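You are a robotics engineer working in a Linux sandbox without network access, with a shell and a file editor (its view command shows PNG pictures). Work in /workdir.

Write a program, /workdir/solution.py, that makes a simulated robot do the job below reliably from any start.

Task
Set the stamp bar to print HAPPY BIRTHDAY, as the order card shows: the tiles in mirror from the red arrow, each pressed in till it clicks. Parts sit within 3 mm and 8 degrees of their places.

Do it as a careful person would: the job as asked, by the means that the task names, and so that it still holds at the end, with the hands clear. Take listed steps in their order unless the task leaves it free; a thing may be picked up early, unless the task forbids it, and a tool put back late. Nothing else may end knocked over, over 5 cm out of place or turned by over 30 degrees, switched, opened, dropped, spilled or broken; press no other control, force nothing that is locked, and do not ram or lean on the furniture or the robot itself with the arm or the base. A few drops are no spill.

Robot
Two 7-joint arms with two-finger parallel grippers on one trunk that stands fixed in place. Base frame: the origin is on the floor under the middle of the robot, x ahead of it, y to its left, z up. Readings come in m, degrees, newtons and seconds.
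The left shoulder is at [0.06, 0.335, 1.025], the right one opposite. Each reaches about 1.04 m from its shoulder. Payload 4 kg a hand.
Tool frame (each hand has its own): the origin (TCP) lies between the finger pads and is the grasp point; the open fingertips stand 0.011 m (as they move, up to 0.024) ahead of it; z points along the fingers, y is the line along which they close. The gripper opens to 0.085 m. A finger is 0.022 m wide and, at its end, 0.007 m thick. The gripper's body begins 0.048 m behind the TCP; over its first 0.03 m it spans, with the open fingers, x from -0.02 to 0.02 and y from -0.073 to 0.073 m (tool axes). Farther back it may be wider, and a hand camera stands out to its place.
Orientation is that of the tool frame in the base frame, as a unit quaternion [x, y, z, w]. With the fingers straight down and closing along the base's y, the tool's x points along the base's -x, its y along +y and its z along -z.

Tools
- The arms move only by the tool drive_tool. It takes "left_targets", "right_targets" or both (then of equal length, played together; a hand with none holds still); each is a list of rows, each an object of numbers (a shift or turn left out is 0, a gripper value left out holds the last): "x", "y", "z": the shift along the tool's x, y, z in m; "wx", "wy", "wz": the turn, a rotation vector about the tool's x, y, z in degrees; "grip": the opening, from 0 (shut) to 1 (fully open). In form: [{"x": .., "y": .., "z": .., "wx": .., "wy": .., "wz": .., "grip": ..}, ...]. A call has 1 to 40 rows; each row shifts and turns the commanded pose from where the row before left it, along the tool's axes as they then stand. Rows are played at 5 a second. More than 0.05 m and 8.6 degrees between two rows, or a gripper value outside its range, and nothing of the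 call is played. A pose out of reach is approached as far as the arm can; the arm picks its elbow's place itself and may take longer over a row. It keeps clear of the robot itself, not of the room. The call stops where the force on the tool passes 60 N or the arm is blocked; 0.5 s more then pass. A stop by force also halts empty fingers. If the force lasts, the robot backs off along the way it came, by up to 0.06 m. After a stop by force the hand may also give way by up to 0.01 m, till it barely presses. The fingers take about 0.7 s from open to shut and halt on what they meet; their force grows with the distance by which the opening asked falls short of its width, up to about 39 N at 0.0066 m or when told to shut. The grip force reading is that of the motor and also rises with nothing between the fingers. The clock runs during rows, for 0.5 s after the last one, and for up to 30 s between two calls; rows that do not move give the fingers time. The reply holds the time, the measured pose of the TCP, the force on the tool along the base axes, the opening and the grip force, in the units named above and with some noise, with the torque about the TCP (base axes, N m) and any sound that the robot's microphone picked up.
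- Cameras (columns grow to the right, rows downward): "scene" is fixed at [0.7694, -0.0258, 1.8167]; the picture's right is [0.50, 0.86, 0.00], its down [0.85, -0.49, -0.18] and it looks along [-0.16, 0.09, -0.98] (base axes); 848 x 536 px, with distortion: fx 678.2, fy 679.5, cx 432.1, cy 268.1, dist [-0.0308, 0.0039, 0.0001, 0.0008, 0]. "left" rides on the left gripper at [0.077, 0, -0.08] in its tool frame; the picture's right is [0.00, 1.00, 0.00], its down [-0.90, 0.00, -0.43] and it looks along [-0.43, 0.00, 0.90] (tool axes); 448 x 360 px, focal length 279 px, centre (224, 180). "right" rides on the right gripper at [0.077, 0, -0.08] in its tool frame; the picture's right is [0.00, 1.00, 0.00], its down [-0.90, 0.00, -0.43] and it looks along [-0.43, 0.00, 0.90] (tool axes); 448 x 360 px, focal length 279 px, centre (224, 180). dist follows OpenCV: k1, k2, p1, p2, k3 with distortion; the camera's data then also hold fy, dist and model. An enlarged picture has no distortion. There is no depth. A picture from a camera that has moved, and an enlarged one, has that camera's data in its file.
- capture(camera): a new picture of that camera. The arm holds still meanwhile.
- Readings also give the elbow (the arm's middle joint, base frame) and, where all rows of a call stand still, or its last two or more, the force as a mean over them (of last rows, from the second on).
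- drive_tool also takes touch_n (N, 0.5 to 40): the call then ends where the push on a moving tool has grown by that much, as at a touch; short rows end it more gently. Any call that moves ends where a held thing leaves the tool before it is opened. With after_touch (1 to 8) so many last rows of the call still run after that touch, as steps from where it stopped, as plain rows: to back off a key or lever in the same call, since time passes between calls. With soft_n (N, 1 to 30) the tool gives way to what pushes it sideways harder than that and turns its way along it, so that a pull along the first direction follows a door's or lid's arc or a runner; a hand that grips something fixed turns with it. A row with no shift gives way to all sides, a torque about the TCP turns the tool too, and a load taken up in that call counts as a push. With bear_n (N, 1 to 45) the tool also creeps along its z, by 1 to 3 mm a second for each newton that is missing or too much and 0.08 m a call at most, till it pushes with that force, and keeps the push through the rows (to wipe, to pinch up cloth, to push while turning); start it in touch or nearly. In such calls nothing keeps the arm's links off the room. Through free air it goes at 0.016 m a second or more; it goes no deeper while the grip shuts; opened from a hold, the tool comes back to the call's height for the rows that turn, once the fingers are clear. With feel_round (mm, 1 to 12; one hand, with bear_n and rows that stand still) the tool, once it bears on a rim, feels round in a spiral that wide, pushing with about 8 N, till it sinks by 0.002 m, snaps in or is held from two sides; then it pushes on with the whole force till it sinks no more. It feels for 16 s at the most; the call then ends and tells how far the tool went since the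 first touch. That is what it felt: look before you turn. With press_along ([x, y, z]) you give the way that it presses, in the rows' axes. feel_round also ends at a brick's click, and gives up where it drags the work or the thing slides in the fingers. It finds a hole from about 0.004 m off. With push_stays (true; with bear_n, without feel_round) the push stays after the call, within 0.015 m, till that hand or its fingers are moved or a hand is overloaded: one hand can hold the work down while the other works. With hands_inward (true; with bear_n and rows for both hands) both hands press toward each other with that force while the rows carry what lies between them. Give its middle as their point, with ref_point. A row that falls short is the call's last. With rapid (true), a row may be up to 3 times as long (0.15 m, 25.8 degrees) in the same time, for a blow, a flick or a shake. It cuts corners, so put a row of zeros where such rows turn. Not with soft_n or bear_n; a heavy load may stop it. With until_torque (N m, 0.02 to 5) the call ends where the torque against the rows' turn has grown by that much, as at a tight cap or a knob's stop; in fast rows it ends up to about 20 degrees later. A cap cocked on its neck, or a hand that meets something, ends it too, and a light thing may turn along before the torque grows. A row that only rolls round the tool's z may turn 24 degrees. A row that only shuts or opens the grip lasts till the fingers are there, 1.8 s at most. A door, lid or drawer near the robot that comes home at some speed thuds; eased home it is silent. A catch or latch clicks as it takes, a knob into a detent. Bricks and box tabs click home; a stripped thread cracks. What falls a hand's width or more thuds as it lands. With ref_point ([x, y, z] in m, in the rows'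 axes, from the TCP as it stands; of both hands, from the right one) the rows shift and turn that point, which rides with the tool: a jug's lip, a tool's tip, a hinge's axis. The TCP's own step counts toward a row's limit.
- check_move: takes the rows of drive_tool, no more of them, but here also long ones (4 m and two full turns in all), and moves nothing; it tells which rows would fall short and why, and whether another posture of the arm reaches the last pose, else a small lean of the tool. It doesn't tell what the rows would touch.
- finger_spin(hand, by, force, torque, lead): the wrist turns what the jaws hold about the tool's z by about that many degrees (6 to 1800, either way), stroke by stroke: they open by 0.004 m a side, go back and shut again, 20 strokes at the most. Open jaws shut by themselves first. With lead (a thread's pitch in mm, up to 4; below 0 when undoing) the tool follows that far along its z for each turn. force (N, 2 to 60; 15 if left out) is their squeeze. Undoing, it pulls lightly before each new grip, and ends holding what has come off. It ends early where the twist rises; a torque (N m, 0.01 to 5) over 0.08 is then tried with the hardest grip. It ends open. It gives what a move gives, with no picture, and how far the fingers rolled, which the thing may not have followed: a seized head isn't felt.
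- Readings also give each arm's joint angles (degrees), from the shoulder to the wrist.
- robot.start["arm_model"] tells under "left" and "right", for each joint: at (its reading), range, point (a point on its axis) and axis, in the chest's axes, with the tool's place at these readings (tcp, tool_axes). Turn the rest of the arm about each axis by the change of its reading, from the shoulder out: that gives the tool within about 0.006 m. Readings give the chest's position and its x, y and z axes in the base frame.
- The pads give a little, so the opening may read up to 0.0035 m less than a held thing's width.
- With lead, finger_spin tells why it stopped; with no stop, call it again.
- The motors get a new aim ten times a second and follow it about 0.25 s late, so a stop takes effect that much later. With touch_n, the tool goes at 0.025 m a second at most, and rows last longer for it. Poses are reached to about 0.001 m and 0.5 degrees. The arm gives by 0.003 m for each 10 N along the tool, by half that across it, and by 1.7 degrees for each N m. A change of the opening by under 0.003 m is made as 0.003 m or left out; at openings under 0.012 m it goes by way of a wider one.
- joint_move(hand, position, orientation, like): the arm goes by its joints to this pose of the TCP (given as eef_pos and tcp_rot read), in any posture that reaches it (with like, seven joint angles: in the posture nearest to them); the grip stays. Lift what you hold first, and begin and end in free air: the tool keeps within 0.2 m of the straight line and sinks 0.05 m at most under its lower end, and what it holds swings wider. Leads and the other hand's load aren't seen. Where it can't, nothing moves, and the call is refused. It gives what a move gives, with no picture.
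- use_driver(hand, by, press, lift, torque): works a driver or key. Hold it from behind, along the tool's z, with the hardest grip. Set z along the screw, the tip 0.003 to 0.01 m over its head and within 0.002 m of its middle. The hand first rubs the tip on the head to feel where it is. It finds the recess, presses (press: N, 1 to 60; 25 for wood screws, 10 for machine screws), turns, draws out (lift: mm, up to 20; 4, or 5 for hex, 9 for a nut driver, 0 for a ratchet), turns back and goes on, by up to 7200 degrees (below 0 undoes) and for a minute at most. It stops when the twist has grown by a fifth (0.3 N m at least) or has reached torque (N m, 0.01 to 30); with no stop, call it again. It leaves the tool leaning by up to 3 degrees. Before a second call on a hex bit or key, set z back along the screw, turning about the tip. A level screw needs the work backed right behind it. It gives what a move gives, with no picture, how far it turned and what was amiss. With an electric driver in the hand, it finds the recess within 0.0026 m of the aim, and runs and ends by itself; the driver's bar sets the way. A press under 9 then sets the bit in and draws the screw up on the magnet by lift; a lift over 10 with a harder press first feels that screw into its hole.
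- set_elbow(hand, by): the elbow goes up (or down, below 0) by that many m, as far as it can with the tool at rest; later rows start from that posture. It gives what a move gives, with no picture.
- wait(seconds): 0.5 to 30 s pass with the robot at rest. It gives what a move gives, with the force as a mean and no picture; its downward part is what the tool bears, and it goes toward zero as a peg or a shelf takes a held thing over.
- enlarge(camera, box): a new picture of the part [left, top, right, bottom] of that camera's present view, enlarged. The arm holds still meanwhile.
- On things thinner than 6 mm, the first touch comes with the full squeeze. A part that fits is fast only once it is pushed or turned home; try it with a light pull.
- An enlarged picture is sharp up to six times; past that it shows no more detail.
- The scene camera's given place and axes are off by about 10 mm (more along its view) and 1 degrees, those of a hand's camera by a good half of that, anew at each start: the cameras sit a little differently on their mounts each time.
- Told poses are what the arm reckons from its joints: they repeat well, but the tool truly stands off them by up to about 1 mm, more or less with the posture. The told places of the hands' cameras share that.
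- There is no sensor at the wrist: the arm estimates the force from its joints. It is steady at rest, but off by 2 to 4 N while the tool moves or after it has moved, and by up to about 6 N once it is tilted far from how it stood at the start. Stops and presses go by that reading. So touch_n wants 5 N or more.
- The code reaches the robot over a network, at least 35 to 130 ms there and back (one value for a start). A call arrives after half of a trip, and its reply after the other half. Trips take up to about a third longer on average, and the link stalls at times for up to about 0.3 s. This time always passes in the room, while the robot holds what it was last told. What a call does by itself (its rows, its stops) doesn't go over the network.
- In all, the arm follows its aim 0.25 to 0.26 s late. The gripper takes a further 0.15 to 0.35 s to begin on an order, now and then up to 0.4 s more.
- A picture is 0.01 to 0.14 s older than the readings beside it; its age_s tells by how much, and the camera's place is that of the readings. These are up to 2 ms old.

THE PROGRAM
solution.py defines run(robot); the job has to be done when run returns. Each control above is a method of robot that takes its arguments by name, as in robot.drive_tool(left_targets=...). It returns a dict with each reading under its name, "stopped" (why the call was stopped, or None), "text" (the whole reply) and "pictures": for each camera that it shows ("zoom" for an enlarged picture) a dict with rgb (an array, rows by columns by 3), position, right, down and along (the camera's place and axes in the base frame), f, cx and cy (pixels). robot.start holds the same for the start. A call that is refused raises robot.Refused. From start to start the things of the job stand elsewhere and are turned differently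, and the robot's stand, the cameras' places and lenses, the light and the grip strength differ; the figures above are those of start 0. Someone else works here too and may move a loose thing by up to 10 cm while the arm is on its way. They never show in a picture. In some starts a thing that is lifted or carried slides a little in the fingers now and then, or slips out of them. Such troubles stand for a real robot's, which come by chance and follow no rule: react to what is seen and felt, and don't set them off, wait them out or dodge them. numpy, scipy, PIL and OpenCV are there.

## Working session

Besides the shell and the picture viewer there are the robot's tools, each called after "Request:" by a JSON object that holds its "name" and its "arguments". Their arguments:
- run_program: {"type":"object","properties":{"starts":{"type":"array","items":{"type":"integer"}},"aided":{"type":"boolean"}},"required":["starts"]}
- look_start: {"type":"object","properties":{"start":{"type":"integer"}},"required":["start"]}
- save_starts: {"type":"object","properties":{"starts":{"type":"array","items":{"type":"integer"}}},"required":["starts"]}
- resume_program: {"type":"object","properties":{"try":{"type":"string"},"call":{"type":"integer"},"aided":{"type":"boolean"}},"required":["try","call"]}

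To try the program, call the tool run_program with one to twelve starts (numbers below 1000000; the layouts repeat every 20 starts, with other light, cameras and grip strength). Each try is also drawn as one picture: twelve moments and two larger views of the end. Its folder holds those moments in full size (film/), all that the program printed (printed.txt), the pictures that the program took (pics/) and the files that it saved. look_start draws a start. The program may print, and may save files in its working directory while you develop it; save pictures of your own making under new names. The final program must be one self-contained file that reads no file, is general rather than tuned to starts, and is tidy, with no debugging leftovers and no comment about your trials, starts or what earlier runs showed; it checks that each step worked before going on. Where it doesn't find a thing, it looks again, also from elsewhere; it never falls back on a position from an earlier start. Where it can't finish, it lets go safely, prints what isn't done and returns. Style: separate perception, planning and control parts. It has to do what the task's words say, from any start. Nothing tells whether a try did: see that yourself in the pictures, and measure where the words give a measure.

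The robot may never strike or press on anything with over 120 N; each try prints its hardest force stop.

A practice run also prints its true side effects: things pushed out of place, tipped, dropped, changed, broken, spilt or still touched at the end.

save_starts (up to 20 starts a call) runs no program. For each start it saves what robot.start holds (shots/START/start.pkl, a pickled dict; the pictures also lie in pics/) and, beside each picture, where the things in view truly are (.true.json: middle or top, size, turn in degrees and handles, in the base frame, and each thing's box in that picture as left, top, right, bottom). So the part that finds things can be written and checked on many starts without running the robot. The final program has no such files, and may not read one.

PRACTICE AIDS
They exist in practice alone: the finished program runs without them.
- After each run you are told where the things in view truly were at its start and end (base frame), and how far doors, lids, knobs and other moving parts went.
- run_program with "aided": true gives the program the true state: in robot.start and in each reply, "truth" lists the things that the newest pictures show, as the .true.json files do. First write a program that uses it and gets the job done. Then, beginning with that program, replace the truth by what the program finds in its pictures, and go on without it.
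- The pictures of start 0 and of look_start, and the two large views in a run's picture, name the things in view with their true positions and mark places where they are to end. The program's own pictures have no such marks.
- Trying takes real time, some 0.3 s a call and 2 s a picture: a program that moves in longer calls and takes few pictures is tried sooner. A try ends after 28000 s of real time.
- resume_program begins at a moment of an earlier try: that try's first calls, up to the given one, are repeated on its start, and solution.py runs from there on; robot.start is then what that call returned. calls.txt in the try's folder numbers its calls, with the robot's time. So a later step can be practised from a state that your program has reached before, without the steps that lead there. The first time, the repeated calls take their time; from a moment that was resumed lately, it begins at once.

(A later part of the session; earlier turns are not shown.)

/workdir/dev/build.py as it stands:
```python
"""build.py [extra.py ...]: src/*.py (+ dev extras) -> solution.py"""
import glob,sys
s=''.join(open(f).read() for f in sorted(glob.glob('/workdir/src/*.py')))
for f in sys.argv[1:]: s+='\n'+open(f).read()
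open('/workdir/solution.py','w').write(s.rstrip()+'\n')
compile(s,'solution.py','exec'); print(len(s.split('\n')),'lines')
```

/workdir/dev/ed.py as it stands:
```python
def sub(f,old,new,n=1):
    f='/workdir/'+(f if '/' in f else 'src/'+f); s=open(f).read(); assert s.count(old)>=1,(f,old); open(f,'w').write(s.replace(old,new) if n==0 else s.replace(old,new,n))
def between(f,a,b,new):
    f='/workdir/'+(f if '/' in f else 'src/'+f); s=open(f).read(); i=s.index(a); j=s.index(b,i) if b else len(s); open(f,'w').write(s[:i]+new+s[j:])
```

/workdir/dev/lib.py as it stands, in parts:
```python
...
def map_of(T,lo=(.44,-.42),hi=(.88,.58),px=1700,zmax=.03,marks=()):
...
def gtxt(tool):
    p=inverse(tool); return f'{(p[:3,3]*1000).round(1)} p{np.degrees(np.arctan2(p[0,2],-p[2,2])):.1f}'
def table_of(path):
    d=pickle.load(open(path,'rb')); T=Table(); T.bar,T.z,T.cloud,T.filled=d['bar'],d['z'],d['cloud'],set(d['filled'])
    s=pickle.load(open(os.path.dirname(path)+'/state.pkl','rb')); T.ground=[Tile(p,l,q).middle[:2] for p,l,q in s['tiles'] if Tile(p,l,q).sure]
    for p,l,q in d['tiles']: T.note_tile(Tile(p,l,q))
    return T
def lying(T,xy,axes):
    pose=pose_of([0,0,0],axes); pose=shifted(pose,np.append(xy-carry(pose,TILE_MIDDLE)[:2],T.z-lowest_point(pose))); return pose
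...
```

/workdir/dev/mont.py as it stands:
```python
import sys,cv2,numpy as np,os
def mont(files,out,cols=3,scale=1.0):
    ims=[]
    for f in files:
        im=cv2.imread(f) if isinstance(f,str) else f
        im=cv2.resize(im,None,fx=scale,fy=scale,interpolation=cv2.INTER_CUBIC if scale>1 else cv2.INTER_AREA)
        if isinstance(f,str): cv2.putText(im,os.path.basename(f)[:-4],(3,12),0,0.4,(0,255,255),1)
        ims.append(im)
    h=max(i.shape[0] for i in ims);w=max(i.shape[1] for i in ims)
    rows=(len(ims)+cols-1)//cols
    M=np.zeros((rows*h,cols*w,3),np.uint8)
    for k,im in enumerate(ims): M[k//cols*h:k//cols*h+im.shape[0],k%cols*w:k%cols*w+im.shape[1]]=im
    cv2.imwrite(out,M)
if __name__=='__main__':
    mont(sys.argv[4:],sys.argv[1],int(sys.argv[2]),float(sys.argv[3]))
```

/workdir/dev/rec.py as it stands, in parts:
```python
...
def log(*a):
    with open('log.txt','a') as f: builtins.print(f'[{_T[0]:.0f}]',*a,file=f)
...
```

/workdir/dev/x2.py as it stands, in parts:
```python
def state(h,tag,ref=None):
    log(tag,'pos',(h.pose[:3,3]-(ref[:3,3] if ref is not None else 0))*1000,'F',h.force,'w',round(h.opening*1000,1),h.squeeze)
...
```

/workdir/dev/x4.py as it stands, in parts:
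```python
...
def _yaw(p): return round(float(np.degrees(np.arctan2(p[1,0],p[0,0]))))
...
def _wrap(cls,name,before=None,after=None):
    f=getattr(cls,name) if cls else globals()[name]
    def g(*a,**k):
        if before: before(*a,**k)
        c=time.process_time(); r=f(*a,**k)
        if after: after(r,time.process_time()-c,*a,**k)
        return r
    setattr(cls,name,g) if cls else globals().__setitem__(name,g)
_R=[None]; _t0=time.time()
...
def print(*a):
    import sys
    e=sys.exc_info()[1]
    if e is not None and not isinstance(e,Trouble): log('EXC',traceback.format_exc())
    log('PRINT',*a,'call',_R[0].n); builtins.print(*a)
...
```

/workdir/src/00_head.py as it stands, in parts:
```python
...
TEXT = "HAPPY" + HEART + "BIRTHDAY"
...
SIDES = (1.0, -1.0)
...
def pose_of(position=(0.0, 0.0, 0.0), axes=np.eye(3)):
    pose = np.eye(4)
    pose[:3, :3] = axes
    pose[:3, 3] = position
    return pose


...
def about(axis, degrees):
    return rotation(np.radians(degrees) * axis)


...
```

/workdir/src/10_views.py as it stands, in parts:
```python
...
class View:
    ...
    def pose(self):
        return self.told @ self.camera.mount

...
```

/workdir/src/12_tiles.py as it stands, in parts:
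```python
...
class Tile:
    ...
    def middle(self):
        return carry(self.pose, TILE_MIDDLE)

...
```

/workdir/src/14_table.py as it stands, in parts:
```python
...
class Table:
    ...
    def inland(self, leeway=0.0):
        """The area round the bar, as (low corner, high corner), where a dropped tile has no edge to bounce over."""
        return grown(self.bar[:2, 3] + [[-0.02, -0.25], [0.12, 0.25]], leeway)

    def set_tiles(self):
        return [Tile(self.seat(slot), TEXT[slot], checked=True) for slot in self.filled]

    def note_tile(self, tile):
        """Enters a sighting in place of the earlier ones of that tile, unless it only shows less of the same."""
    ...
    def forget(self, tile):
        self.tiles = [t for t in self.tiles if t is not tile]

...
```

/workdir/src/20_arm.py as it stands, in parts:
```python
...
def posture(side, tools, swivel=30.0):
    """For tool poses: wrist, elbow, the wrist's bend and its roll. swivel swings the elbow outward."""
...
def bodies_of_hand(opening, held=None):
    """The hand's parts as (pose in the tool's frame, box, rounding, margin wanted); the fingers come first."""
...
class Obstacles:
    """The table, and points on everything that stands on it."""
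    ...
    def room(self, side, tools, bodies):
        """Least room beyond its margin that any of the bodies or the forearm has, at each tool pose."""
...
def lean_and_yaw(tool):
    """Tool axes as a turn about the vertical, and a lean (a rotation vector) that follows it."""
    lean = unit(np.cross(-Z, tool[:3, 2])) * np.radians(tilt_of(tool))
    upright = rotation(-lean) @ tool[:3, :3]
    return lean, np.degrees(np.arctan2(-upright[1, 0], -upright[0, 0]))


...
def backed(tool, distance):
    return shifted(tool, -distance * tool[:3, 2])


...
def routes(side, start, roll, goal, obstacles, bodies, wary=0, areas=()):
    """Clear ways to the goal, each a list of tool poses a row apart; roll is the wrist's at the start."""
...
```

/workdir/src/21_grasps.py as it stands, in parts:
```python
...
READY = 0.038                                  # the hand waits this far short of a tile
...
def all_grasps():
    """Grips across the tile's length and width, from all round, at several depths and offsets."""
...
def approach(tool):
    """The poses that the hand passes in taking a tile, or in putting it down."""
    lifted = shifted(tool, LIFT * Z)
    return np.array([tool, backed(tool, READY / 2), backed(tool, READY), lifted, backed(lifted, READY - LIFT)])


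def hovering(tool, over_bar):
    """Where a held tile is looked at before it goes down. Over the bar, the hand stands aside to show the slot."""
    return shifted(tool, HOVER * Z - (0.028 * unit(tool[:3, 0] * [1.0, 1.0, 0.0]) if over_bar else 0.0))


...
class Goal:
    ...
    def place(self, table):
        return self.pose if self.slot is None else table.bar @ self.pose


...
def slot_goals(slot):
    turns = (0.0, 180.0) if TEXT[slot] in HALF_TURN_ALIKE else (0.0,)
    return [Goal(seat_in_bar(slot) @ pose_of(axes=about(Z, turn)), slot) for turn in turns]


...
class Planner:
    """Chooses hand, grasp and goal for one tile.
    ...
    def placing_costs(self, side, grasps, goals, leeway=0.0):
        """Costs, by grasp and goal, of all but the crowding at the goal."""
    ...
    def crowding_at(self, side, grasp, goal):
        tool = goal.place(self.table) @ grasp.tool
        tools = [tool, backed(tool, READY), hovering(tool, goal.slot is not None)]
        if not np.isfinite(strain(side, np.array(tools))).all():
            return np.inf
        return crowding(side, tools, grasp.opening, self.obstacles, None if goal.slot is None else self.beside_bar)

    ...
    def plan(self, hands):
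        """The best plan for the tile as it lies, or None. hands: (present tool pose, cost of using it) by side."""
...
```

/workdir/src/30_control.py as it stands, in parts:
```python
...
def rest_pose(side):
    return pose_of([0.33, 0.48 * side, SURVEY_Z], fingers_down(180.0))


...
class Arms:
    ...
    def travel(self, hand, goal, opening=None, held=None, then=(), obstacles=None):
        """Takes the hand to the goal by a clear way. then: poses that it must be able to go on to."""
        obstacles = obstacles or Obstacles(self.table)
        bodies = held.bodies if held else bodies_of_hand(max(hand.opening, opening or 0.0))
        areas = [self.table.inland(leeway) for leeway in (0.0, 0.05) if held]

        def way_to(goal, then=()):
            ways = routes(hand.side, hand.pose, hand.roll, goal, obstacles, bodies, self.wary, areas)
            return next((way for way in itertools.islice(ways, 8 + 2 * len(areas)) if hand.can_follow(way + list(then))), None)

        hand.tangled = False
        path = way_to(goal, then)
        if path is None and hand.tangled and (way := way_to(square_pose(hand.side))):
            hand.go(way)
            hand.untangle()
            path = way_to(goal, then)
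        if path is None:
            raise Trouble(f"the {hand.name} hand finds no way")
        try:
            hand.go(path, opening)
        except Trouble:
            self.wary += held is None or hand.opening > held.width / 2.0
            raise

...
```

```bash
cd /workdir && cat > dev/t.py <<'EOF'
exec(open('/workdir/dev/lib.py').read())
for run in ['019_start29','019_start35','019_start24']:
    T=table_of(f'runs/{run}/state.pkl'); print(run,T.bar[:3,3])
    for slot in range(14):
        ts=[t for t in T.tiles if t.letter==TEXT[slot]]
        if not ts: continue
        t=ts[0]
        p=Planner(T,t,slot).plan({s:(rest_pose(s),0) for s in SIDES})
        if not p: print(' no plan'); continue
        start=approach(t.pose@p.grasp.tool)[4]; goal=hovering(p.goal.place(T)@p.grasp.tool,p.goal.slot is not None)
        T.forget(t); O=Obstacles(T); c=time.process_time()
        roll=float(posture(p.side,start)[3])
        way=next(routes(p.side,start,roll,goal,O,p.grasp.bodies,0,[T.inland(0),T.inland(.05)]),None); c=time.process_time()-c
        old=next(routes(p.side,start,roll,goal,O,p.grasp.bodies,0),None)
        def out(w):
            P=np.array(w)[:,:3,3]; return f'rows {len(w)} top {P[:,2].max()-T.z:.3f} outside {(np.linalg.norm(P[:,:2]-np.clip(P[:,:2],*T.inland(.04)),axis=1)>0).sum()}'
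        print(' ',TEXT[slot],t.middle[:2].round(2),'slot' if p.goal.slot is not None else p.goal.pose[:2,3].round(2),way and out(way),'| plain',old and out(old),f'cpu {c:.1f}')
        if p.goal.slot is not None: T.filled.add(slot)
EOF
timeout 550 python dev/t.py
```

```text
019_start29 [0.6691 0.0837 0.7792]
  H [0.6  0.49] slot rows 15 top 0.086 outside 4 | plain rows 14 top 0.086 outside 3 cpu 0.1
  A [0.6  0.25] slot rows 10 top 0.110 outside 1 | plain rows 7 top 0.087 outside 0 cpu 0.1
  P [ 0.82 -0.16] [0.56 0.04] rows 16 top 0.085 outside 3 | plain rows 13 top 0.085 outside 3 cpu 0.1
  P [ 0.77 -0.17] [ 0.74 -0.13] rows 3 top 0.074 outside 0 | plain rows 3 top 0.074 outside 0 cpu 0.0
  Y [ 0.53 -0.32] slot rows 19 top 0.087 outside 4 | plain rows 13 top 0.087 outside 6 cpu 0.1
  * [ 0.68 -0.34] slot rows 31 top 0.218 outside 18 | plain rows 31 top 0.218 outside 18 cpu 0.5
  B [0.51 0.2 ] slot rows 7 top 0.087 outside 2 | plain rows 5 top 0.087 outside 3 cpu 0.0
  I [0.71 0.5 ] slot rows 16 top 0.180 outside 6 | plain rows 16 top 0.180 outside 6 cpu 0.4
  R [ 0.58 -0.03] slot rows 10 top 0.087 outside 1 | plain rows 7 top 0.087 outside 2 cpu 0.1
  T [0.58 0.14] slot rows 18 top 0.087 outside 1 | plain rows 15 top 0.087 outside 4 cpu 0.1
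  H [0.54 0.27] slot rows 22 top 0.110 outside 2 | plain rows 17 top 0.087 outside 8 cpu 0.1
  D [0.73 0.2 ] [0.6  0.14] rows 11 top 0.085 outside 2 | plain rows 9 top 0.085 outside 3 cpu 0.1
  A [0.49 0.12] slot rows 25 top 0.087 outside 4 | plain rows 20 top 0.087 outside 13 cpu 0.2
019_start35 [0.5085 0.0799 0.7793]
  H [0.36 0.23] slot rows 10 top 0.087 outside 2 | plain rows 8 top 0.087 outside 4 cpu 0.0
  A [0.59 0.43] slot rows 39 top 0.143 outside 7 | plain rows 39 top 0.143 outside 7 cpu 1.2
  P [ 0.46 -0.34] slot rows 7 top 0.087 outside 2 | plain rows 7 top 0.087 outside 2 cpu 0.0
  P [ 0.42 -0.34] slot rows 10 top 0.087 outside 3 | plain rows 8 top 0.087 outside 3 cpu 0.0
  Y [ 0.52 -0.32] slot rows 19 top 0.106 outside 5 | plain rows 19 top 0.106 outside 5 cpu 1.0
  * [ 0.35 -0.33] slot rows 29 top 0.087 outside 3 | plain rows 24 top 0.087 outside 14 cpu 0.1
  B [0.42 0.2 ] slot rows 12 top 0.087 outside 0 | plain rows 10 top 0.087 outside 3 cpu 0.0
  I [0.44 0.5 ] slot rows 14 top 0.110 outside 4 | plain rows 9 top 0.087 outside 3 cpu 0.1
  T [ 0.57 -0.05] slot rows 11 top 0.087 outside 0 | plain rows 11 top 0.087 outside 0 cpu 0.0
  H [0.36 0.16] slot rows 5 top 0.087 outside 3 | plain rows 4 top 0.087 outside 2 cpu 0.0
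  D [0.68 0.18] [ 0.57 -0.14] rows 14 top 0.085 outside 1 | plain rows 20 top 0.228 outside 0 cpu 0.1
  A [0.5  0.52] slot rows 18 top 0.087 outside 4 | plain rows 14 top 0.110 outside 6 cpu 0.1
  Y [ 0.36 -0.08] slot rows 19 top 0.087 outside 3 | plain rows 15 top 0.087 outside 9 cpu 0.1
019_start24 [ 0.4347 -0.0689  0.7814]
  H [0.38 0.36] slot rows 25 top 0.087 outside 5 | plain rows 19 top 0.087 outside 11 cpu 0.1
  A [0.58 0.35] slot rows 18 top 0.180 outside 9 | plain rows 18 top 0.180 outside 9 cpu 0.4
  P [ 0.49 -0.5 ] slot rows 23 top 0.088 outside 4 | plain rows 17 top 0.088 outside 8 cpu 0.0
  P [ 0.44 -0.49] slot rows 21 top 0.087 outside 4 | plain rows 15 top 0.087 outside 5 cpu 0.1
  Y [ 0.61 -0.34] slot rows 20 top 0.088 outside 1 | plain rows 17 top 0.088 outside 0 cpu 0.1
  * [ 0.39 -0.48] slot rows 14 top 0.087 outside 2 | plain rows 9 top 0.087 outside 2 cpu 0.0
  B [0.47 0.36] slot rows 17 top 0.087 outside 3 | plain rows 13 top 0.087 outside 3 cpu 0.0
  I [0.34 0.18] slot rows 9 top 0.087 outside 1 | plain rows 7 top 0.087 outside 2 cpu 0.0
  R [ 0.54 -0.26] slot rows 13 top 0.087 outside 0 | plain rows 13 top 0.087 outside 0 cpu 0.0
  T [ 0.54 -0.45] slot rows 20 top 0.102 outside 4 | plain rows 20 top 0.102 outside 4 cpu 0.9
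  H [0.45 0.12] slot rows 13 top 0.087 outside 0 | plain rows 13 top 0.087 outside 0 cpu 0.0
  D [0.33 0.25] slot rows 20 top 0.086 outside 1 | plain rows 17 top 0.086 outside 5 cpu 0.0
  A [0.57 0.29] slot rows 38 top 0.180 outside 13 | plain rows 38 top 0.180 outside 13 cpu 1.0
  Y [ 0.34 -0.47] [ 0.48 -0.14] rows 9 top 0.074 outside 2 | plain rows 8 top 0.074 outside 2 cpu 0.0
```

```bash
cd /workdir && cat > dev/e.py <<'EOF'
exec(open('/workdir/dev/ed.py').read())
sub('14_table.py','''    def set_tiles(self):''','''    def turning_areas(self):
        """Where a carried tile is best turned: anywhere inland, or else over one of a few places there."""
        places = self.bar[:2, 3] + list(itertools.product((-0.02, -0.08), (0.0, 0.1, -0.1, 0.2, -0.2)))
        return [self.inland(), self.inland(0.05), *zip(places, places)]

    def set_tiles(self):''')
sub('30_control.py','''[self.table.inland(leeway) for leeway in (0.0, 0.05) if held]''','''self.table.turning_areas() if held else []''')
sub('30_control.py','''8 + 2 * len(areas)''','''8 + len(areas)''')
sub('dev/t.py','[T.inland(0),T.inland(.05)]','T.turning_areas()')
sub('dev/t.py',"        print(' ',TEXT[slot]","        if np.array(old)[:,2,3].max()>T.z+.1 or c>.3: print(' ',TEXT[slot]")
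sub('dev/t.py',"['019_start29','019_start35','019_start24']","['019_start29','019_start35','019_start24','019_start18','019_start25','018_start20','018_start21']")
EOF
python dev/e.py; timeout 570 python dev/t.py
```

```text
019_start29 [0.6691 0.0837 0.7792]
  * [ 0.68 -0.34] slot rows 36 top 0.087 outside 2 | plain rows 31 top 0.218 outside 18 cpu 0.9
  I [0.71 0.5 ] slot rows 24 top 0.110 outside 4 | plain rows 16 top 0.180 outside 6 cpu 0.5
019_start35 [0.5085 0.0799 0.7793]
  A [0.59 0.43] slot rows 39 top 0.143 outside 7 | plain rows 39 top 0.143 outside 7 cpu 2.6
  Y [ 0.52 -0.32] slot rows 25 top 0.087 outside 2 | plain rows 19 top 0.106 outside 5 cpu 0.8
  D [0.68 0.18] [ 0.57 -0.14] rows 14 top 0.085 outside 1 | plain rows 20 top 0.228 outside 0 cpu 0.1
  A [0.5  0.52] slot rows 18 top 0.087 outside 4 | plain rows 14 top 0.110 outside 6 cpu 0.1
019_start24 [ 0.4347 -0.0689  0.7814]
  A [0.58 0.35] slot rows 17 top 0.110 outside 8 | plain rows 18 top 0.180 outside 9 cpu 0.7
  T [ 0.54 -0.45] slot rows 26 top 0.086 outside 2 | plain rows 20 top 0.102 outside 4 cpu 0.7
  A [0.57 0.29] slot rows 38 top 0.180 outside 13 | plain rows 38 top 0.180 outside 13 cpu 1.3
019_start18 [0.6177 0.0407 0.7794]
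  H [0.67 0.37] slot rows 47 top 0.088 outside 38 | plain rows 38 top 0.152 outside 5 cpu 2.2
  H [0.56 0.46] slot rows 11 top 0.110 outside 4 | plain rows 11 top 0.110 outside 4 cpu 0.1
019_start25 [0.4895 0.0126 0.7793]
  H [0.59 0.4 ] slot rows 21 top 0.110 outside 10 | plain rows 19 top 0.180 outside 5 cpu 0.6
  P [ 0.56 -0.36] slot rows 11 top 0.161 outside 5 | plain rows 11 top 0.161 outside 5 cpu 0.7
  * [ 0.7  -0.22] slot rows 24 top 0.087 outside 5 | plain rows 24 top 0.087 outside 5 cpu 2.1
  B [0.56 0.5 ] slot rows 20 top 0.110 outside 13 | plain rows 17 top 0.180 outside 7 cpu 1.0
018_start20 [0.6492 0.0802 0.7792]
  P [ 0.68 -0.31] slot rows 23 top 0.086 outside 2 | plain rows 19 top 0.222 outside 11 cpu 0.5
  B [0.73 0.48] [0.72 0.01] rows 21 top 0.075 outside 2 | plain rows 17 top 0.180 outside 5 cpu 0.4
  I [0.73 0.25] slot rows 35 top 0.088 outside 0 | plain rows 33 top 0.154 outside 0 cpu 0.3
  D [0.74 0.37] [ 0.55 -0.01] rows 26 top 0.223 outside 22 | plain rows 26 top 0.223 outside 22 cpu 0.7
018_start21 [0.5348 0.0503 0.7802]
  A [0.6  0.33] slot rows 34 top 0.110 outside 1 | plain rows 31 top 0.140 outside 4 cpu 1.0
  D [0.64 0.42] slot rows 38 top 0.086 outside 29 | plain rows 30 top 0.180 outside 7 cpu 1.8
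```

```bash
cd /workdir && sed -i 's/itertools.product((-0.02, -0.08), (0.0, 0.1/itertools.product((-0.02, -0.06), (0.0, 0.1/' src/14_table.py && cat > dev/x5.py <<'EOF'
# ---- dev: make the program believe that the bar is elsewhere, as after someone has moved it
_rng=np.random.default_rng(int(time.time()*1000)%100000); _done=set()
_when={int(_rng.integers(0,2)),int(_rng.integers(2,5)),int(_rng.integers(5,10)),int(_rng.integers(10,15))}
def _move_bar(s,slot,*a):
    if slot in _when and slot not in _done:
        _done.add(slot); T=s.table; d=about(Z,_rng.uniform(0,360))@X*_rng.uniform(.01,.10); turn=_rng.uniform(-10,10)
        log('BAR BELIEF MOVED from',T.bar[:3,3],_yaw(T.bar),'by',d.round(3),round(turn),'before slot',slot)
        T.bar=pose_of(T.bar[:3,3]+d,about(Z,turn)@T.bar[:3,:3])
_wrap(Setter,'advance',before=_move_bar)
_wrap(Setter,'check_line',before=lambda s:_move_bar(s,14))
_wrap(Scout,'find_bar_again',after=lambda r,c,s,*a:log(' FOUND BAR',s.table.bar[:3,3],_yaw(s.table.bar),'call',_R[0].n))
EOF
python dev/build.py dev/rec.py dev/x4.py dev/x5.py && cat dev/sum.sh && cat dev/rec.py
```

```text
2735 lines
#!/bin/bash
# sum.sh run...: the notable lines of runs
for r in "$@"; do echo "== $r: advances $(grep -c ADVANCE $r/log.txt) parks $(grep -c 'put down' $r/log.txt) wriggles $(grep -c wriggle $r/log.txt) looks $(grep -c 'looked over' $r/log.txt)"; grep -E 'PRINT|END|PRESS HOME|FIND|NOT SEEN|ROUGH|EXC|Error|stopped (in|after) row [0-9]+ \([a-z ]*\): ' $r/log.txt | grep -v 'The bar is set' | cut -c1-${W:-130} | head -${N:-14}; done
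# ---- dev recorder
import pickle, time, builtins, traceback
_T=[0.0]
def log(*a):
    with open('log.txt','a') as f: builtins.print(f'[{_T[0]:.0f}]',*a,file=f)
np.set_printoptions(precision=4,suppress=True,linewidth=170)
class _Late(BaseException): pass
class Rec:
    def __init__(s,robot):
        s._r=robot; s.start=robot.start; s.Refused=robot.Refused; s.n=0; s.truth=robot.start.get('truth')
        s._save('start',{},robot.start)
    def _save(s,name,kw,r):
        r=dict(r); r['pictures']={k:{**v,'rgb':cv2.imencode('.png',np.asarray(v['rgb']))[1]} for k,v in (r.get('pictures') or {}).items() if k!='scene'}
        with open(f'rec{s.n//150}.pkl','ab') as f: pickle.dump((name,kw,r),f)
    def __getattr__(s,name):
        def call(**kw):
            r=getattr(s._r,name)(**kw); s.n+=1; s._save(name,kw,r); _T[0]=r.get('t',_T[0])
            if time.time()-_t0>4200: raise _Late()
            if name=='drive_tool':
                extra=[l[:150] for l in r['text'].split('\n') if not l.startswith(('left_','right_','chest','t:','truth','left joints','right joints'))]
                extra=[l.split(':')[0]+' touch' if 'changed by as much' in l else l for l in extra]
                if extra: log('  #',s.n,kw.get('touch_n',''),extra)
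            if name=='check_move' and 'fall short' in r['text']: log('  #',s.n,r['text'][:200])
            return r
        return call
```

Request:
{"name": "run_program", "arguments": {"starts": [35,31,32,33], "aided": true}}

```text
start 35: the program ran to its end; ended at 910 s after 593 calls; force stops 0; side effects: none; picture: runs/020_start35/film.png
truly, at the start (base frame, m): stamp bar middle [0.509, 0.08, 0.769], turned -88.0 degrees; stamp tile middle [0.358, 0.157, 0.771], turned -83.0 degrees; stamp tile middle [0.591, 0.432, 0.771], turned 1.0 degrees; stamp tile middle [0.414, -0.341, 0.771], turned -132.0 degrees; stamp tile middle [0.462, -0.342, 0.771], turned -97.0 degrees; stamp tile middle [0.356, -0.082, 0.771], turned 25.0 degrees; stamp tile middle [0.353, -0.33, 0.771], turned 83.0 degrees; stamp tile middle [0.417, 0.202, 0.773], turned -15.0 degrees; stamp tile middle [0.445, 0.5, 0.771], turned 155.0 degrees; stamp tile middle [0.379, 0.005, 0.773], turned -48.0 degrees; stamp tile middle [0.568, -0.045, 0.771], turned -6.0 degrees; stamp tile middle [0.36, 0.232, 0.773], turned -68.0 degrees; stamp tile middle [0.684, 0.181, 0.771], turned 19.0 degrees; stamp tile middle [0.498, 0.52, 0.771], turned 178.0 degrees; stamp tile middle [0.522, -0.32, 0.771], turned 31.0 degrees; spray bottle trigger middle [0.678, -0.258, 0.985], turned to -0.0 degrees (shut 0.0, open 20.0)
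truly, at the end (base frame, m): stamp bar middle [0.509, 0.08, 0.769], turned -89.0 degrees; stamp tile middle [0.512, -0.06, 0.783], turned -89.0 degrees; stamp tile middle [0.506, 0.199, 0.783], turned -89.0 degrees; stamp tile middle [0.511, -0.017, 0.783], turned -89.0 degrees; stamp tile middle [0.51, 0.005, 0.783], turned -89.0 degrees; stamp tile middle [0.51, 0.026, 0.783], turned -89.0 degrees; stamp tile middle [0.509, 0.048, 0.783], turned -89.0 degrees; stamp tile middle [0.509, 0.069, 0.783], turned -89.0 degrees; stamp tile middle [0.508, 0.091, 0.783], turned 91.0 degrees; stamp tile middle [0.508, 0.113, 0.783], turned -89.0 degrees; stamp tile middle [0.507, 0.134, 0.783], turned -89.0 degrees; stamp tile middle [0.507, 0.156, 0.783], turned -89.0 degrees; stamp tile middle [0.506, 0.177, 0.783], turned -89.0 degrees; stamp tile middle [0.511, -0.039, 0.783], turned -89.0 degrees; stamp tile middle [0.505, 0.221, 0.783], turned -89.0 degrees; stamp tile middle [0.45, 0.365, 0.777], turned -90.0 degrees
truly, parts that move: spray bottle trigger turns from 0 (shut) to 20 (open) degrees: -0 at the start, -0 to -0 on the way, -0 at the end; turntable plate turns from 0 (shut) to 360 (open) degrees: -0 at the start, -0 to -0 on the way, -0 at the end
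slot 13 (A): the tile is not where it was
The bar is set: every tile has been pressed home.

start 31: the program ran to its end; ended at 902 s after 570 calls; force stops 0; side effects: none; picture: runs/020_start31/film.png
truly, at the start (base frame, m): stamp bar middle [0.485, -0.118, 0.769], turned -87.0 degrees; stamp tile middle [0.341, 0.164, 0.771], turned -34.0 degrees; stamp tile middle [0.559, 0.285, 0.771], turned -32.0 degrees; stamp tile middle [0.354, -0.406, 0.773], turned -92.0 degrees; stamp tile middle [0.353, -0.194, 0.772], turned 75.0 degrees; stamp tile middle [0.366, -0.518, 0.771], turned 120.0 degrees; stamp tile middle [0.566, -0.227, 0.771], turned -18.0 degrees; stamp tile middle [0.338, -0.126, 0.771], turned -136.0 degrees; stamp tile middle [0.525, 0.359, 0.771], turned 0.0 degrees; stamp tile middle [0.407, -0.268, 0.773], turned -92.0 degrees; stamp tile middle [0.578, -0.357, 0.771], turned 140.0 degrees; stamp tile middle [0.381, 0.342, 0.771], turned 172.0 degrees; stamp tile middle [0.398, 0.293, 0.771], turned 157.0 degrees; stamp tile middle [0.618, -0.006, 0.771], turned 108.0 degrees; stamp tile middle [0.372, -0.06, 0.773], turned -169.0 degrees; spray bottle trigger middle [0.678, -0.458, 0.985], turned to -0.0 degrees (shut 0.0, open 20.0)
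truly, at the end (base frame, m): stamp bar middle [0.487, -0.118, 0.769], turned -87.0 degrees; stamp tile middle [0.494, -0.258, 0.783], turned 92.0 degrees; stamp tile middle [0.493, -0.237, 0.783], turned -87.0 degrees; stamp tile middle [0.491, -0.194, 0.783], turned -87.0 degrees; stamp tile middle [0.492, -0.215, 0.783], turned -87.0 degrees; stamp tile middle [0.48, 0.022, 0.783], turned -87.0 degrees; stamp tile middle [0.488, -0.151, 0.783], turned -87.0 degrees; stamp tile middle [0.487, -0.129, 0.783], turned -87.0 degrees; stamp tile middle [0.486, -0.107, 0.783], turned -87.0 degrees; stamp tile middle [0.485, -0.086, 0.783], turned -87.0 degrees; stamp tile middle [0.484, -0.064, 0.783], turned -87.0 degrees; stamp tile middle [0.483, -0.043, 0.783], turned 93.0 degrees; stamp tile middle [0.482, -0.021, 0.783], turned -87.0 degrees; stamp tile middle [0.481, 0.0, 0.783], turned -87.0 degrees; stamp tile middle [0.489, -0.172, 0.783], turned -87.0 degrees; stamp tile middle [0.45, -0.457, 0.777], turned -90.0 degrees
truly, parts that move: spray bottle trigger turns from 0 (shut) to 20 (open) degrees: -0 at the start, -0 to -0 on the way, -0 at the end; turntable plate turns from 0 (shut) to 360 (open) degrees: -0 at the start, -0 to -0 on the way, -0 at the end
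The bar is set: every tile has been pressed home.

start 32: the program ran to its end; ended at 880 s after 634 calls; force stops 0; side effects: none; picture: runs/020_start32/film.png
truly, at the start (base frame, m): stamp bar middle [0.674, -0.037, 0.769], turned -94.0 degrees; stamp tile middle [0.723, 0.26, 0.771], turned -176.0 degrees; stamp tile middle [0.512, 0.37, 0.771], turned 143.0 degrees; stamp tile middle [0.818, -0.264, 0.771], turned -90.0 degrees; stamp tile middle [0.486, -0.252, 0.771], turned -162.0 degrees; stamp tile middle [0.574, -0.21, 0.771], turned -100.0 degrees; stamp tile middle [0.646, -0.441, 0.771], turned -67.0 degrees; stamp tile middle [0.489, -0.01, 0.771], turned -85.0 degrees; stamp tile middle [0.596, 0.408, 0.771], turned -164.0 degrees; stamp tile middle [0.504, -0.182, 0.772], turned -68.0 degrees; stamp tile middle [0.557, 0.004, 0.773], turned 22.0 degrees; stamp tile middle [0.521, 0.161, 0.772], turned -107.0 degrees; stamp tile middle [0.608, 0.071, 0.771], turned 86.0 degrees; stamp tile middle [0.581, 0.13, 0.773], turned -170.0 degrees; stamp tile middle [0.59, -0.116, 0.772], turned -111.0 degrees; stamp tile middle [0.542, 0.213, 0.777], turned -90.0 degrees
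truly, at the end (base frame, m): stamp bar middle [0.672, -0.038, 0.769], turned -94.0 degrees; stamp tile middle [0.677, 0.037, 0.783], turned 86.0 degrees; stamp tile middle [0.68, 0.08, 0.783], turned -94.0 degrees; stamp tile middle [0.666, -0.135, 0.783], turned -94.0 degrees; stamp tile middle [0.667, -0.114, 0.783], turned -94.0 degrees; stamp tile middle [0.668, -0.092, 0.783], turned -94.0 degrees; stamp tile middle [0.67, -0.07, 0.783], turned -94.0 degrees; stamp tile middle [0.671, -0.049, 0.783], turned -94.0 degrees; stamp tile middle [0.673, -0.027, 0.783], turned 86.0 degrees; stamp tile middle [0.674, -0.006, 0.783], turned -94.0 degrees; stamp tile middle [0.676, 0.016, 0.783], turned -94.0 degrees; stamp tile middle [0.663, -0.178, 0.783], turned 86.0 degrees; stamp tile middle [0.679, 0.059, 0.783], turned -94.0 degrees; stamp tile middle [0.664, -0.157, 0.783], turned -93.0 degrees; stamp tile middle [0.681, 0.102, 0.783], turned -94.0 degrees; stamp tile middle [0.6, -0.357, 0.777], turned -90.0 degrees
truly, parts that move: turntable plate turns from 0 (shut) to 360 (open) degrees: -0 at the start, -0 to -0 on the way, -0 at the end; spray bottle trigger turns from 0 (shut) to 20 (open) degrees: -0 at the start, -0 to -0 on the way, -0 at the end
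The bar is set: every tile has been pressed home.

start 33: the program ran to its end; ended at 1715 s after 1205 calls; force stops 0; side effects: none; picture: runs/020_start33/film.png
truly, at the start (base frame, m): stamp bar middle [0.621, 0.088, 0.769], turned -92.0 degrees; stamp tile middle [0.466, 0.212, 0.773], turned -93.0 degrees; stamp tile middle [0.694, 0.503, 0.771], turned 176.0 degrees; stamp tile middle [0.659, -0.119, 0.771], turned -164.0 degrees; stamp tile middle [0.668, -0.27, 0.771], turned 14.0 degrees; stamp tile middle [0.513, -0.029, 0.773], turned -96.0 degrees; stamp tile middle [0.453, -0.075, 0.772], turned 28.0 degrees; stamp tile middle [0.554, 0.184, 0.771], turned 124.0 degrees; stamp tile middle [0.457, 0.48, 0.771], turned -101.0 degrees; stamp tile middle [0.552, 0.095, 0.77], turned -4.0 degrees; stamp tile middle [0.539, -0.32, 0.771], turned 78.0 degrees; stamp tile middle [0.524, 0.244, 0.773], turned -64.0 degrees; stamp tile middle [0.668, 0.299, 0.771], turned 6.0 degrees; stamp tile middle [0.492, 0.131, 0.773], turned 97.0 degrees; stamp tile middle [0.723, -0.185, 0.771], turned 12.0 degrees; stamp tile middle [0.492, 0.313, 0.777], turned -90.0 degrees
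truly, at the end (base frame, m): stamp bar middle [0.646, 0.07, 0.769], turned -97.0 degrees; stamp tile middle [0.63, -0.069, 0.783], turned 83.0 degrees; stamp tile middle [0.659, 0.188, 0.783], turned -97.0 degrees; stamp tile middle [0.635, -0.026, 0.783], turned -96.0 degrees; stamp tile middle [0.637, -0.005, 0.783], turned -97.0 degrees; stamp tile middle [0.64, 0.016, 0.783], turned -97.0 degrees; stamp tile middle [0.642, 0.038, 0.783], turned -96.0 degrees; stamp tile middle [0.645, 0.059, 0.783], turned -96.0 degrees; stamp tile middle [0.647, 0.081, 0.783], turned -97.0 degrees; stamp tile middle [0.65, 0.102, 0.783], turned -97.0 degrees; stamp tile middle [0.652, 0.124, 0.783], turned -97.0 degrees; stamp tile middle [0.655, 0.145, 0.783], turned -97.0 degrees; stamp tile middle [0.657, 0.167, 0.783], turned -97.0 degrees; stamp tile middle [0.632, -0.048, 0.783], turned -97.0 degrees; stamp tile middle [0.573, 0.049, 0.771], turned 78.0 degrees; stamp tile middle [0.492, 0.313, 0.777], turned -90.0 degrees
truly, parts that move: spray bottle trigger turns from 0 (shut) to 20 (open) degrees: -0 at the start, -0 to -0 on the way, -0 at the end; turntable plate turns from 0 (shut) to 360 (open) degrees: -0 at the start, -0 to -0 on the way, -0 at the end
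slot 3 (P): the fingers met something on their way down
slot 3 (P): the fingers met something on their way down
slot 7 (B): the left hand did not arrive (out of reach)
setting the tile aside: the left hand did not arrive (out of reach)
Not done: slot 14 (Y)
```

```bash
cd /workdir; for r in runs/020_*; do echo == $r; grep -E 'BAR BELIEF|FOUND BAR|FIND BAR|PRINT|EXC|END' $r/log.txt | cut -c1-150; done; grep -n "Y" runs/020_start33/log.txt | cut -c1-260 | head -30
```

```text
== runs/020_start31
[361] BAR BELIEF MOVED from [ 0.4841 -0.1182  0.779 ] -87 by [ 0.01  -0.011  0.   ] 6 before slot 0
[382]  FIND BAR AGAIN
[385]  FOUND BAR [ 0.4839 -0.1185  0.7795] -87 call 199
[512] BAR BELIEF MOVED from [ 0.4853 -0.1183  0.779 ] -87 by [ 0.008 -0.008  0.   ] 4 before slot 4
[532]  FIND BAR AGAIN
[536]  FOUND BAR [ 0.4849 -0.118   0.7792] -87 call 303
[670] BAR BELIEF MOVED from [ 0.486  -0.1183  0.7791] -87 by [0.024 0.001 0.   ] -1 before slot 9
[693]  FIND BAR AGAIN
[697]  FOUND BAR [ 0.485  -0.1184  0.7795] -87 call 428
[747] BAR BELIEF MOVED from [ 0.4867 -0.1181  0.7795] -87 by [-0.015 -0.015  0.   ] -10 before slot 11
[764]  FIND BAR AGAIN
[768]  FOUND BAR [ 0.4858 -0.1183  0.7796] -87 call 483
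[902] PRINT The bar is set: every tile has been pressed home. call 570
[902] END real 1389 cpu 312
== runs/020_start32
[269] BAR BELIEF MOVED from [ 0.6727 -0.0388  0.7792] -94 by [0.014 0.019 0.   ] -9 before slot 1
[288]  FIND BAR AGAIN
[291]  FOUND BAR [ 0.6717 -0.0389  0.7791] -94 call 175
[306] BAR BELIEF MOVED from [ 0.6718 -0.0389  0.7791] -94 by [0.011 0.037 0.   ] -3 before slot 2
[345]  FIND BAR AGAIN
[349]  FOUND BAR [ 0.6717 -0.0387  0.7795] -94 call 225
[502] BAR BELIEF MOVED from [ 0.6712 -0.0394  0.7792] -94 by [0.051 0.028 0.   ] -9 before slot 7
[559]  FIND BAR AGAIN
[563]  FOUND BAR [ 0.6709 -0.0394  0.7797] -94 call 394
[709] BAR BELIEF MOVED from [ 0.6718 -0.0382  0.7798] -94 by [-0.044 -0.022  0.   ] -6 before slot 11
[761]  FIND BAR AGAIN
[765]  FOUND BAR [ 0.6697 -0.04    0.7792] -94 call 545
[880] PRINT The bar is set: every tile has been pressed home. call 634
[880] END real 1301 cpu 209
== runs/020_start33
[118]  FIND BAR AGAIN
[121]  FOUND BAR [0.6665 0.0766 0.7731] -92 call 77
[315] BAR BELIEF MOVED from [0.6607 0.0755 0.7792] -92 by [-0.071 -0.052  0.   ] 4 before slot 1
[339]  FIND BAR AGAIN
[343]  FOUND BAR [0.6594 0.0753 0.779 ] -92 call 199
[393] BAR BELIEF MOVED from [0.6608 0.0759 0.7789] -92 by [-0.052  0.069  0.   ] -8 before slot 2
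[406] PRINT slot 3 (P): the fingers met something on their way down call 240
[430] PRINT slot 3 (P): the fingers met something on their way down call 261
[457]  FIND BAR AGAIN
[461]  FOUND BAR [0.6609 0.0765 0.7792] -92 call 288
[600] BAR BELIEF MOVED from [0.6607 0.0759 0.7788] -92 by [ 0.09 -0.01  0.  ] 9 before slot 6
[623] PRINT slot 7 (B): the left hand did not arrive (out of reach) call 402
[642] PRINT setting the tile aside: the left hand did not arrive (out of reach) call 417
[742]  FIND BAR AGAIN
[745]  FOUND BAR [0.6444 0.0686 0.7793] -97 call 491
[1188] BAR BELIEF MOVED from [0.6454 0.0697 0.7791] -97 by [0.097 0.013 0.   ] -5 before slot 14
[1190]  FIND BAR AGAIN
[1193]  FOUND BAR [0.6458 0.069  0.7796] -96 call 819
[1714] PRINT Not done: slot 14 (Y) call 1205
[1714] END real 2348 cpu 391
== runs/020_start35
[262] BAR BELIEF MOVED from [0.5087 0.08   0.7797] -88 by [-0.047 -0.057  0.   ] -5 before slot 0
[281]  FIND BAR AGAIN
[285]  FOUND BAR [0.5086 0.0797 0.7799] -88 call 163
[335] BAR BELIEF MOVED from [0.5085 0.0793 0.7797] -88 by [-0.04  -0.018  0.   ] -6 before slot 2
[354]  FIND BAR AGAIN
[358]  FOUND BAR [0.508  0.0783 0.7797] -88 call 218
[437] BAR BELIEF MOVED from [0.5078 0.0798 0.7796] -88 by [-0.027  0.031  0.   ] -4 before slot 5
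[460]  FIND BAR AGAIN
[464]  FOUND BAR [0.5073 0.0801 0.7799] -88 call 297
[634] BAR BELIEF MOVED from [0.5077 0.0805 0.7796] -89 by [-0.012  0.     0.   ] 7 before slot 11
[715]  FIND BAR AGAIN
[720]  FOUND BAR [0.5078 0.0796 0.7798] -89 call 467
[754] PRINT slot 13 (A): the tile is not where it was call 487
[910] PRINT The bar is set: every tile has been pressed home. call 593
[910] END real 1378 cpu 269
10:[281] SURVEY call 156 real 450 cpu 132 bar [0.6611 0.0772 0.7792] -92 18 A:1.18[0.693 0.501 0.771]y176t1 D:1.17[0.666 0.299 0.774]y6t0 B:1.17[0.553 0.185 0.774]y124t0 E:1.10[0.55  0.363 0.775]y-90t4 L:1.12[0.492 0.312 0.779]y-90t1 A:1.07[0.491 0.13  0.773]y
63:[415]  looked over [ 0.659 -0.12   0.771] (180, 160, 200) call 251 ADBELIYPMVTHY*?PHA
71:[442]  looked over [ 0.659 -0.119  0.771] (180, 160, 200) call 269 ADBELIYPMVTHY*?HAP
112:[532] ADVANCE 4 Y call 340
113:[532]  plan Y:1.15[ 0.722 -0.188  0.772]y12t0 side -1 cost 9.5 PARK [0.584 0.036] [-1.1  0.  14.6] p-10 w20 tilt 10/10 cpu 0.9
114:[532]  plan Y:1.10[ 0.513 -0.031  0.774]y-95t1 side 1 cost 0.8 slot [ 2.5  0.  14.5] p0 w27 tilt 1/0 cpu 0.0
115:[545]  examined Y:1.07[ 0.513 -0.03   0.772]y-96t2 call 348
116:[545]  plan Y:1.07[ 0.513 -0.03   0.772]y-96t2 side 1 cost 0.3 slot [ 2.5  0.  14.5] p0 w27 tilt 2/0 cpu 0.0
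155:[662]  looked over [0.657 0.    0.801] (180, 160, 200) call 436 ADELIYMVTH?PAPY*?H
295:[1021] ADVANCE 13 Y call 695
296:[1021]  plan Y:1.15[ 0.722 -0.188  0.772]y12t0 side -1 cost 42.0 PARK [0.572 0.096] ROUGH tilt 12/12 cpu 2.2
297:[1033]  examined Y:1.15[ 0.724 -0.186  0.77 ]y12t1 call 703
298:[1033]  plan Y:1.15[ 0.724 -0.186  0.77 ]y12t1 side -1 cost 41.4 PARK [0.572 0.096] ROUGH tilt 12/12 cpu 1.7
301:[1050]  put down Y:1.15[0.572 0.096 0.77 ]y102t1
302:[1050] ADVANCE 13 Y call 713
303:[1050]  plan Y:1.15[0.572 0.096 0.77 ]y102t1 side -1 cost 43.8 PARK [0.572 0.144] ROUGH tilt 6/6 cpu 2.1
304:[1056]  examined Y:1.17[0.572 0.096 0.771]y108t0 call 719
305:[1056]  plan Y:1.17[0.572 0.096 0.771]y108t0 side -1 cost 44.2 PARK [0.572 0.144] ROUGH tilt 6/6 cpu 2.1
308:[1076]  put down Y:1.17[0.573 0.144 0.771]y168t1
309:[1076] ADVANCE 13 Y call 732
310:[1076]  plan Y:1.17[0.573 0.144 0.771]y168t1 side -1 cost 46.9 PARK [0.572 0.048] ROUGH tilt 6/6 cpu 1.7
311:[1081]  examined Y:1.15[0.572 0.143 0.771]y168t0 call 738
312:[1081]  plan Y:1.15[0.572 0.143 0.771]y168t0 side -1 cost 46.9 PARK [0.572 0.048] ROUGH tilt 6/6 cpu 2.0
315:[1099]  put down Y:1.15[0.572 0.048 0.777]y-12t0
316:[1099] ADVANCE 13 Y call 748
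317:[1099]  plan Y:1.15[0.572 0.048 0.777]y-12t0 side -1 cost 50.3 PARK [0.56  0.192] ROUGH tilt 6/6 cpu 1.9
318:[1105]  examined Y:1.14[0.571 0.049 0.771]y-12t1 call 754
319:[1105]  plan Y:1.14[0.571 0.049 0.771]y-12t1 side -1 cost 50.3 PARK [0.56  0.192] ROUGH tilt 6/6 cpu 1.8
322:[1121]  put down Y:1.14[0.561 0.192 0.771]y48t1
323:[1121] ADVANCE 13 Y call 764
```

View /workdir/runs/020_start33/film.png

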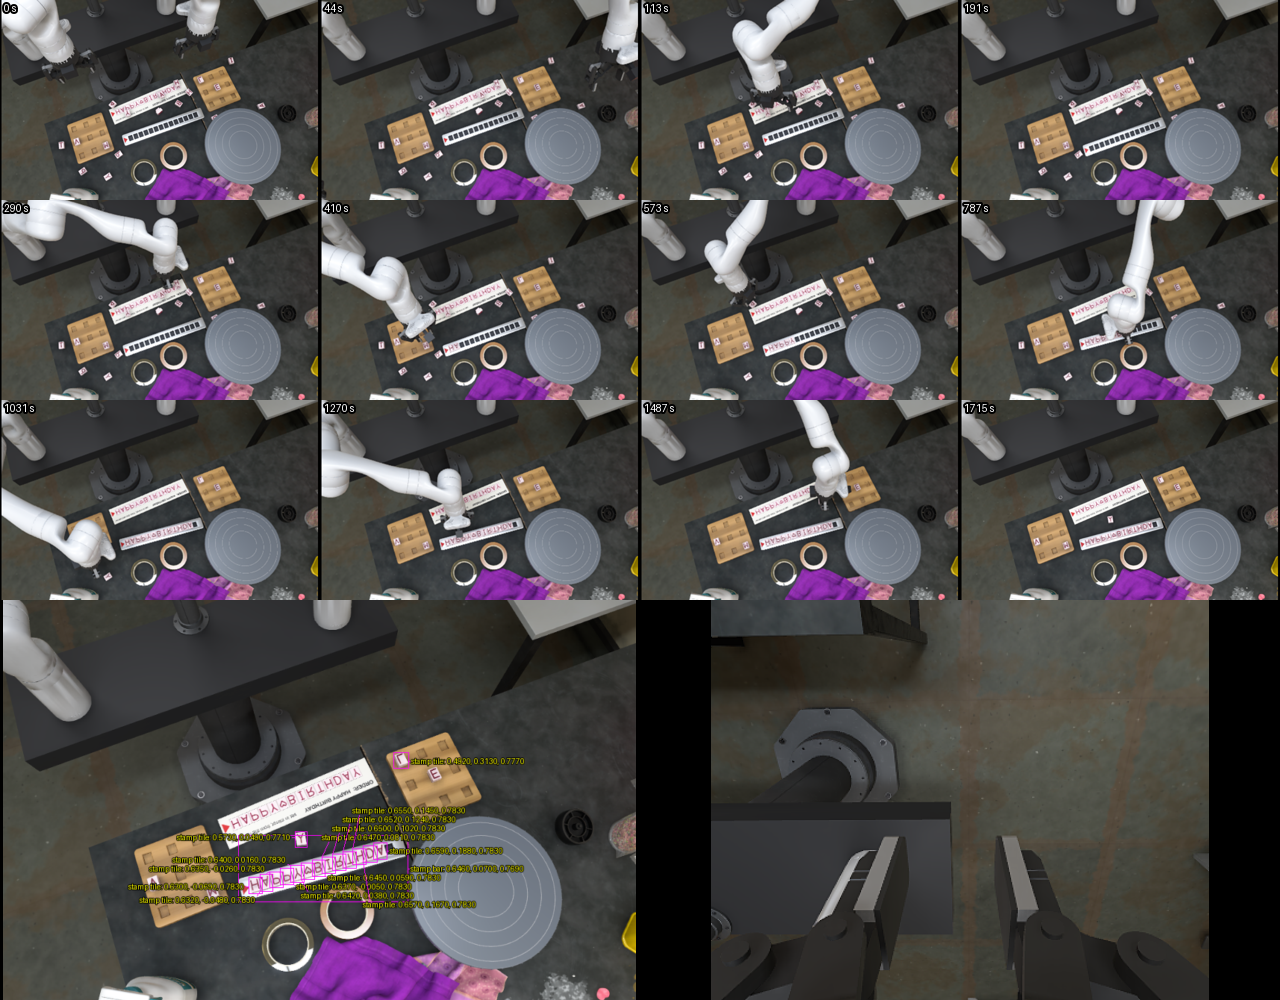

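```bash
cd /workdir && ls runs/020_start33/; sed -n 118,160p runs/020_start33/log.txt | cut -c1-200; cat > dev/t.py <<'EOF'
exec(open('/workdir/dev/lib.py').read())
T=table_of('runs/020_start33/state.pkl')
T.bar=pose_of([0.6454,0.0697,0.7791],about(Z,-96.7)); T.filled=set(range(13)); T.tiles=[t for t in T.tiles if t.letter in 'VMLE' ] if 0 else [t for t in T.tiles if t.letter and t.letter in 'VMLE']
t=Tile(lying(T,np.array([.573,.049]),about(Z,78)),'Y',1.2); T.note_tile(t)
P=Planner(T,t,13); G=all_grasps(); goals=slot_goals(13)
for side in SIDES:
    c=P.placing_costs(side,G,goals)[:,0]; 
    for i in np.argsort(c)[:400:25]:
        if not np.isfinite(c[i]): break
        g=G[i]; tool=goals[0].place(T)@g.tool; tools=[tool,backed(tool,READY),hovering(tool,True)]
        B=bodies_of_hand(g.opening)
        print(side,gtxt(g.tool),'yaw',round(lean_and_yaw(tool)[1]),round(c[i],1),round(P.crowding_at(side,g,goals[0]),1),[round((P.beside_bar if k<4 else P.obstacles).room(side,tools,[b]).min()*1000) for k,b in enumerate(B)])
cv2.imwrite('dev/m.png',map_of(T,lo=(.5,-.1),hi=(.85,.5),px=2000,zmax=.12))
EOF
python dev/t.py
```

```text
calls.txt
film
film.png
log.txt
pics
printed.txt
rec0.pkl
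rec1.pkl
rec2.pkl
rec3.pkl
rec4.pkl
rec5.pkl
rec6.pkl
rec7.pkl
rec8.pkl
solution.py
state.pkl
state240.pkl
state261.pkl
state402.pkl
[553]   in hand 355 [ 2.3 -0.  14.6] p0 w0
[553]   bar 356 [ 0.4 -0.5 -0.1]
[554]   in hand 358 [ 2.3 -0.1 14.6] p0 w0
[554]   bar 359 [-0.2 -0.1 -0.1]
[559]   wriggle 360 [-0.   0.5  2.5] clicks 0
[561]   press 361 [-0.1  0.1  0.4] clicks 0
[563]   # 362 40.0 ['heard: snap', 'stopped in row 2 (left hand) touch']
[563]   press 362 [-0.6 -0.  -1.4] clicks 1
[566]   bar 365 [ 0.3  0.  -0.1]
[566] ADVANCE 5 * call 365
[566]  plan *:1.14[ 0.454 -0.077  0.776]y28t6 side 1 cost 0.4 slot [-2.5  0.  14.5] p0 w27 tilt 6/0 cpu 0.1
[573]  examined *:1.11[ 0.453 -0.075  0.77 ]y27t2 call 371
[573]  plan *:1.11[ 0.453 -0.075  0.77 ]y27t2 side 1 cost 0.4 slot [-2.5  0.  14.5] p0 w27 tilt 2/0 cpu 0.1
[578]  picked [-2.3  0.  15.2] p0 w27 0.0274
[587]   in hand 378 [-2.  -0.  15.5] p0 w0
[587]   bar 379 [ 0.  -0.3  0. ]
[589]   in hand 381 [-1.8  0.  15.6] p0 w0
[589]   bar 382 [-0.1  0.2  0. ]
[593]   wriggle 383 [0.2 0.2 1.8] clicks 1
[596]   press 384 [0.2 0.3 1.8] clicks 1
[598]   # 385 40.0 ['heard: snap', 'stopped in row 3 (left hand) touch']
[598]   press 385 [ 0.7  0.3 -1.6] clicks 2
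[600]   bar 388 [0.2 0.2 0. ]
[600] BAR BELIEF MOVED from [0.6607 0.0759 0.7788] -92 by [ 0.09 -0.01  0.  ] 9 before slot 6
[600] ADVANCE 6 B call 388
[600]  plan B:1.17[0.553 0.185 0.774]y124t0 side 1 cost 14.6 PARK [0.656 0.   ] [ 0.   0.  14.5] p0 w20 tilt 0/0 cpu 0.8
[606]  examined B:1.17[0.553 0.183 0.77 ]y124t1 call 394
[606]  plan B:1.17[0.553 0.183 0.77 ]y124t1 side 1 cost 14.5 PARK [0.656 0.   ] [ 0.   0.  14.5] p0 w20 tilt 1/0 cpu 0.8
[612]  picked [ 0.5 -0.  14. ] p-0 w20 0.0205
[622]   in hand 401 [ 0.6  0.  14. ] p-0 w0
[623] PRINT slot 7 (B): the left hand did not arrive (out of reach) call 402
[630]   in hand 407 [-2.4  0.  14.1] p-38 w0
[636]   in hand 410 [-2.  -0.1  8.6] p-32 w0
[638]   in hand 413 [-0.  -0.1  9.7] p-34 w0
[640]   in hand 416 [-0.  -0.1  9.7] p-34 w0
[642] PRINT setting the tile aside: the left hand did not arrive (out of reach) call 417
[642]   # 418 6.0 ['stopped in row 1 (left hand) touch']
[662]  looked over [0.657 0.    0.801] (180, 160, 200) call 436 ADELIYMVTH?PAPY*?H
[662] ADVANCE 6 B call 436
[662]  plan None:0.97[0.552 0.094 0.771]y179t91 side 1 cost 18.6 PARK [0.644 0.096] [ 6.9  0.  21.9] p60 w27 tilt 31/60 cpu 1.2
[670]  examined R:1.14[0.55  0.094 0.77 ]y-162t90 call 442
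[670] ADVANCE 6 B call 442
[670]  plan None:0.96[ 0.685 -0.01   0.772]y-4t90 side -1 cost 26.1 PARK [0.644 0.096] [ 7.9  0.  22.3] p50 w20 tilt 40/50 cpu 2.9
1.0 [ 2.5  0.  16.5] p0.0 yaw 83 0.0 inf [25, 30, -1, 2, -17, -20, 30, -2, 30, 9, 30]
1.0 [-3.3  0.  15.8] p10.0 yaw -97 0.5 inf [24, 20, 24, 30, 0, -11, -1, 30, 30, 20, 30]
1.0 [-2.2  0.  18.9] p-20.0 yaw -97 2.0 inf [7, 7, 24, 30, -19, -26, -30, 21, 19, -10, 30]
```

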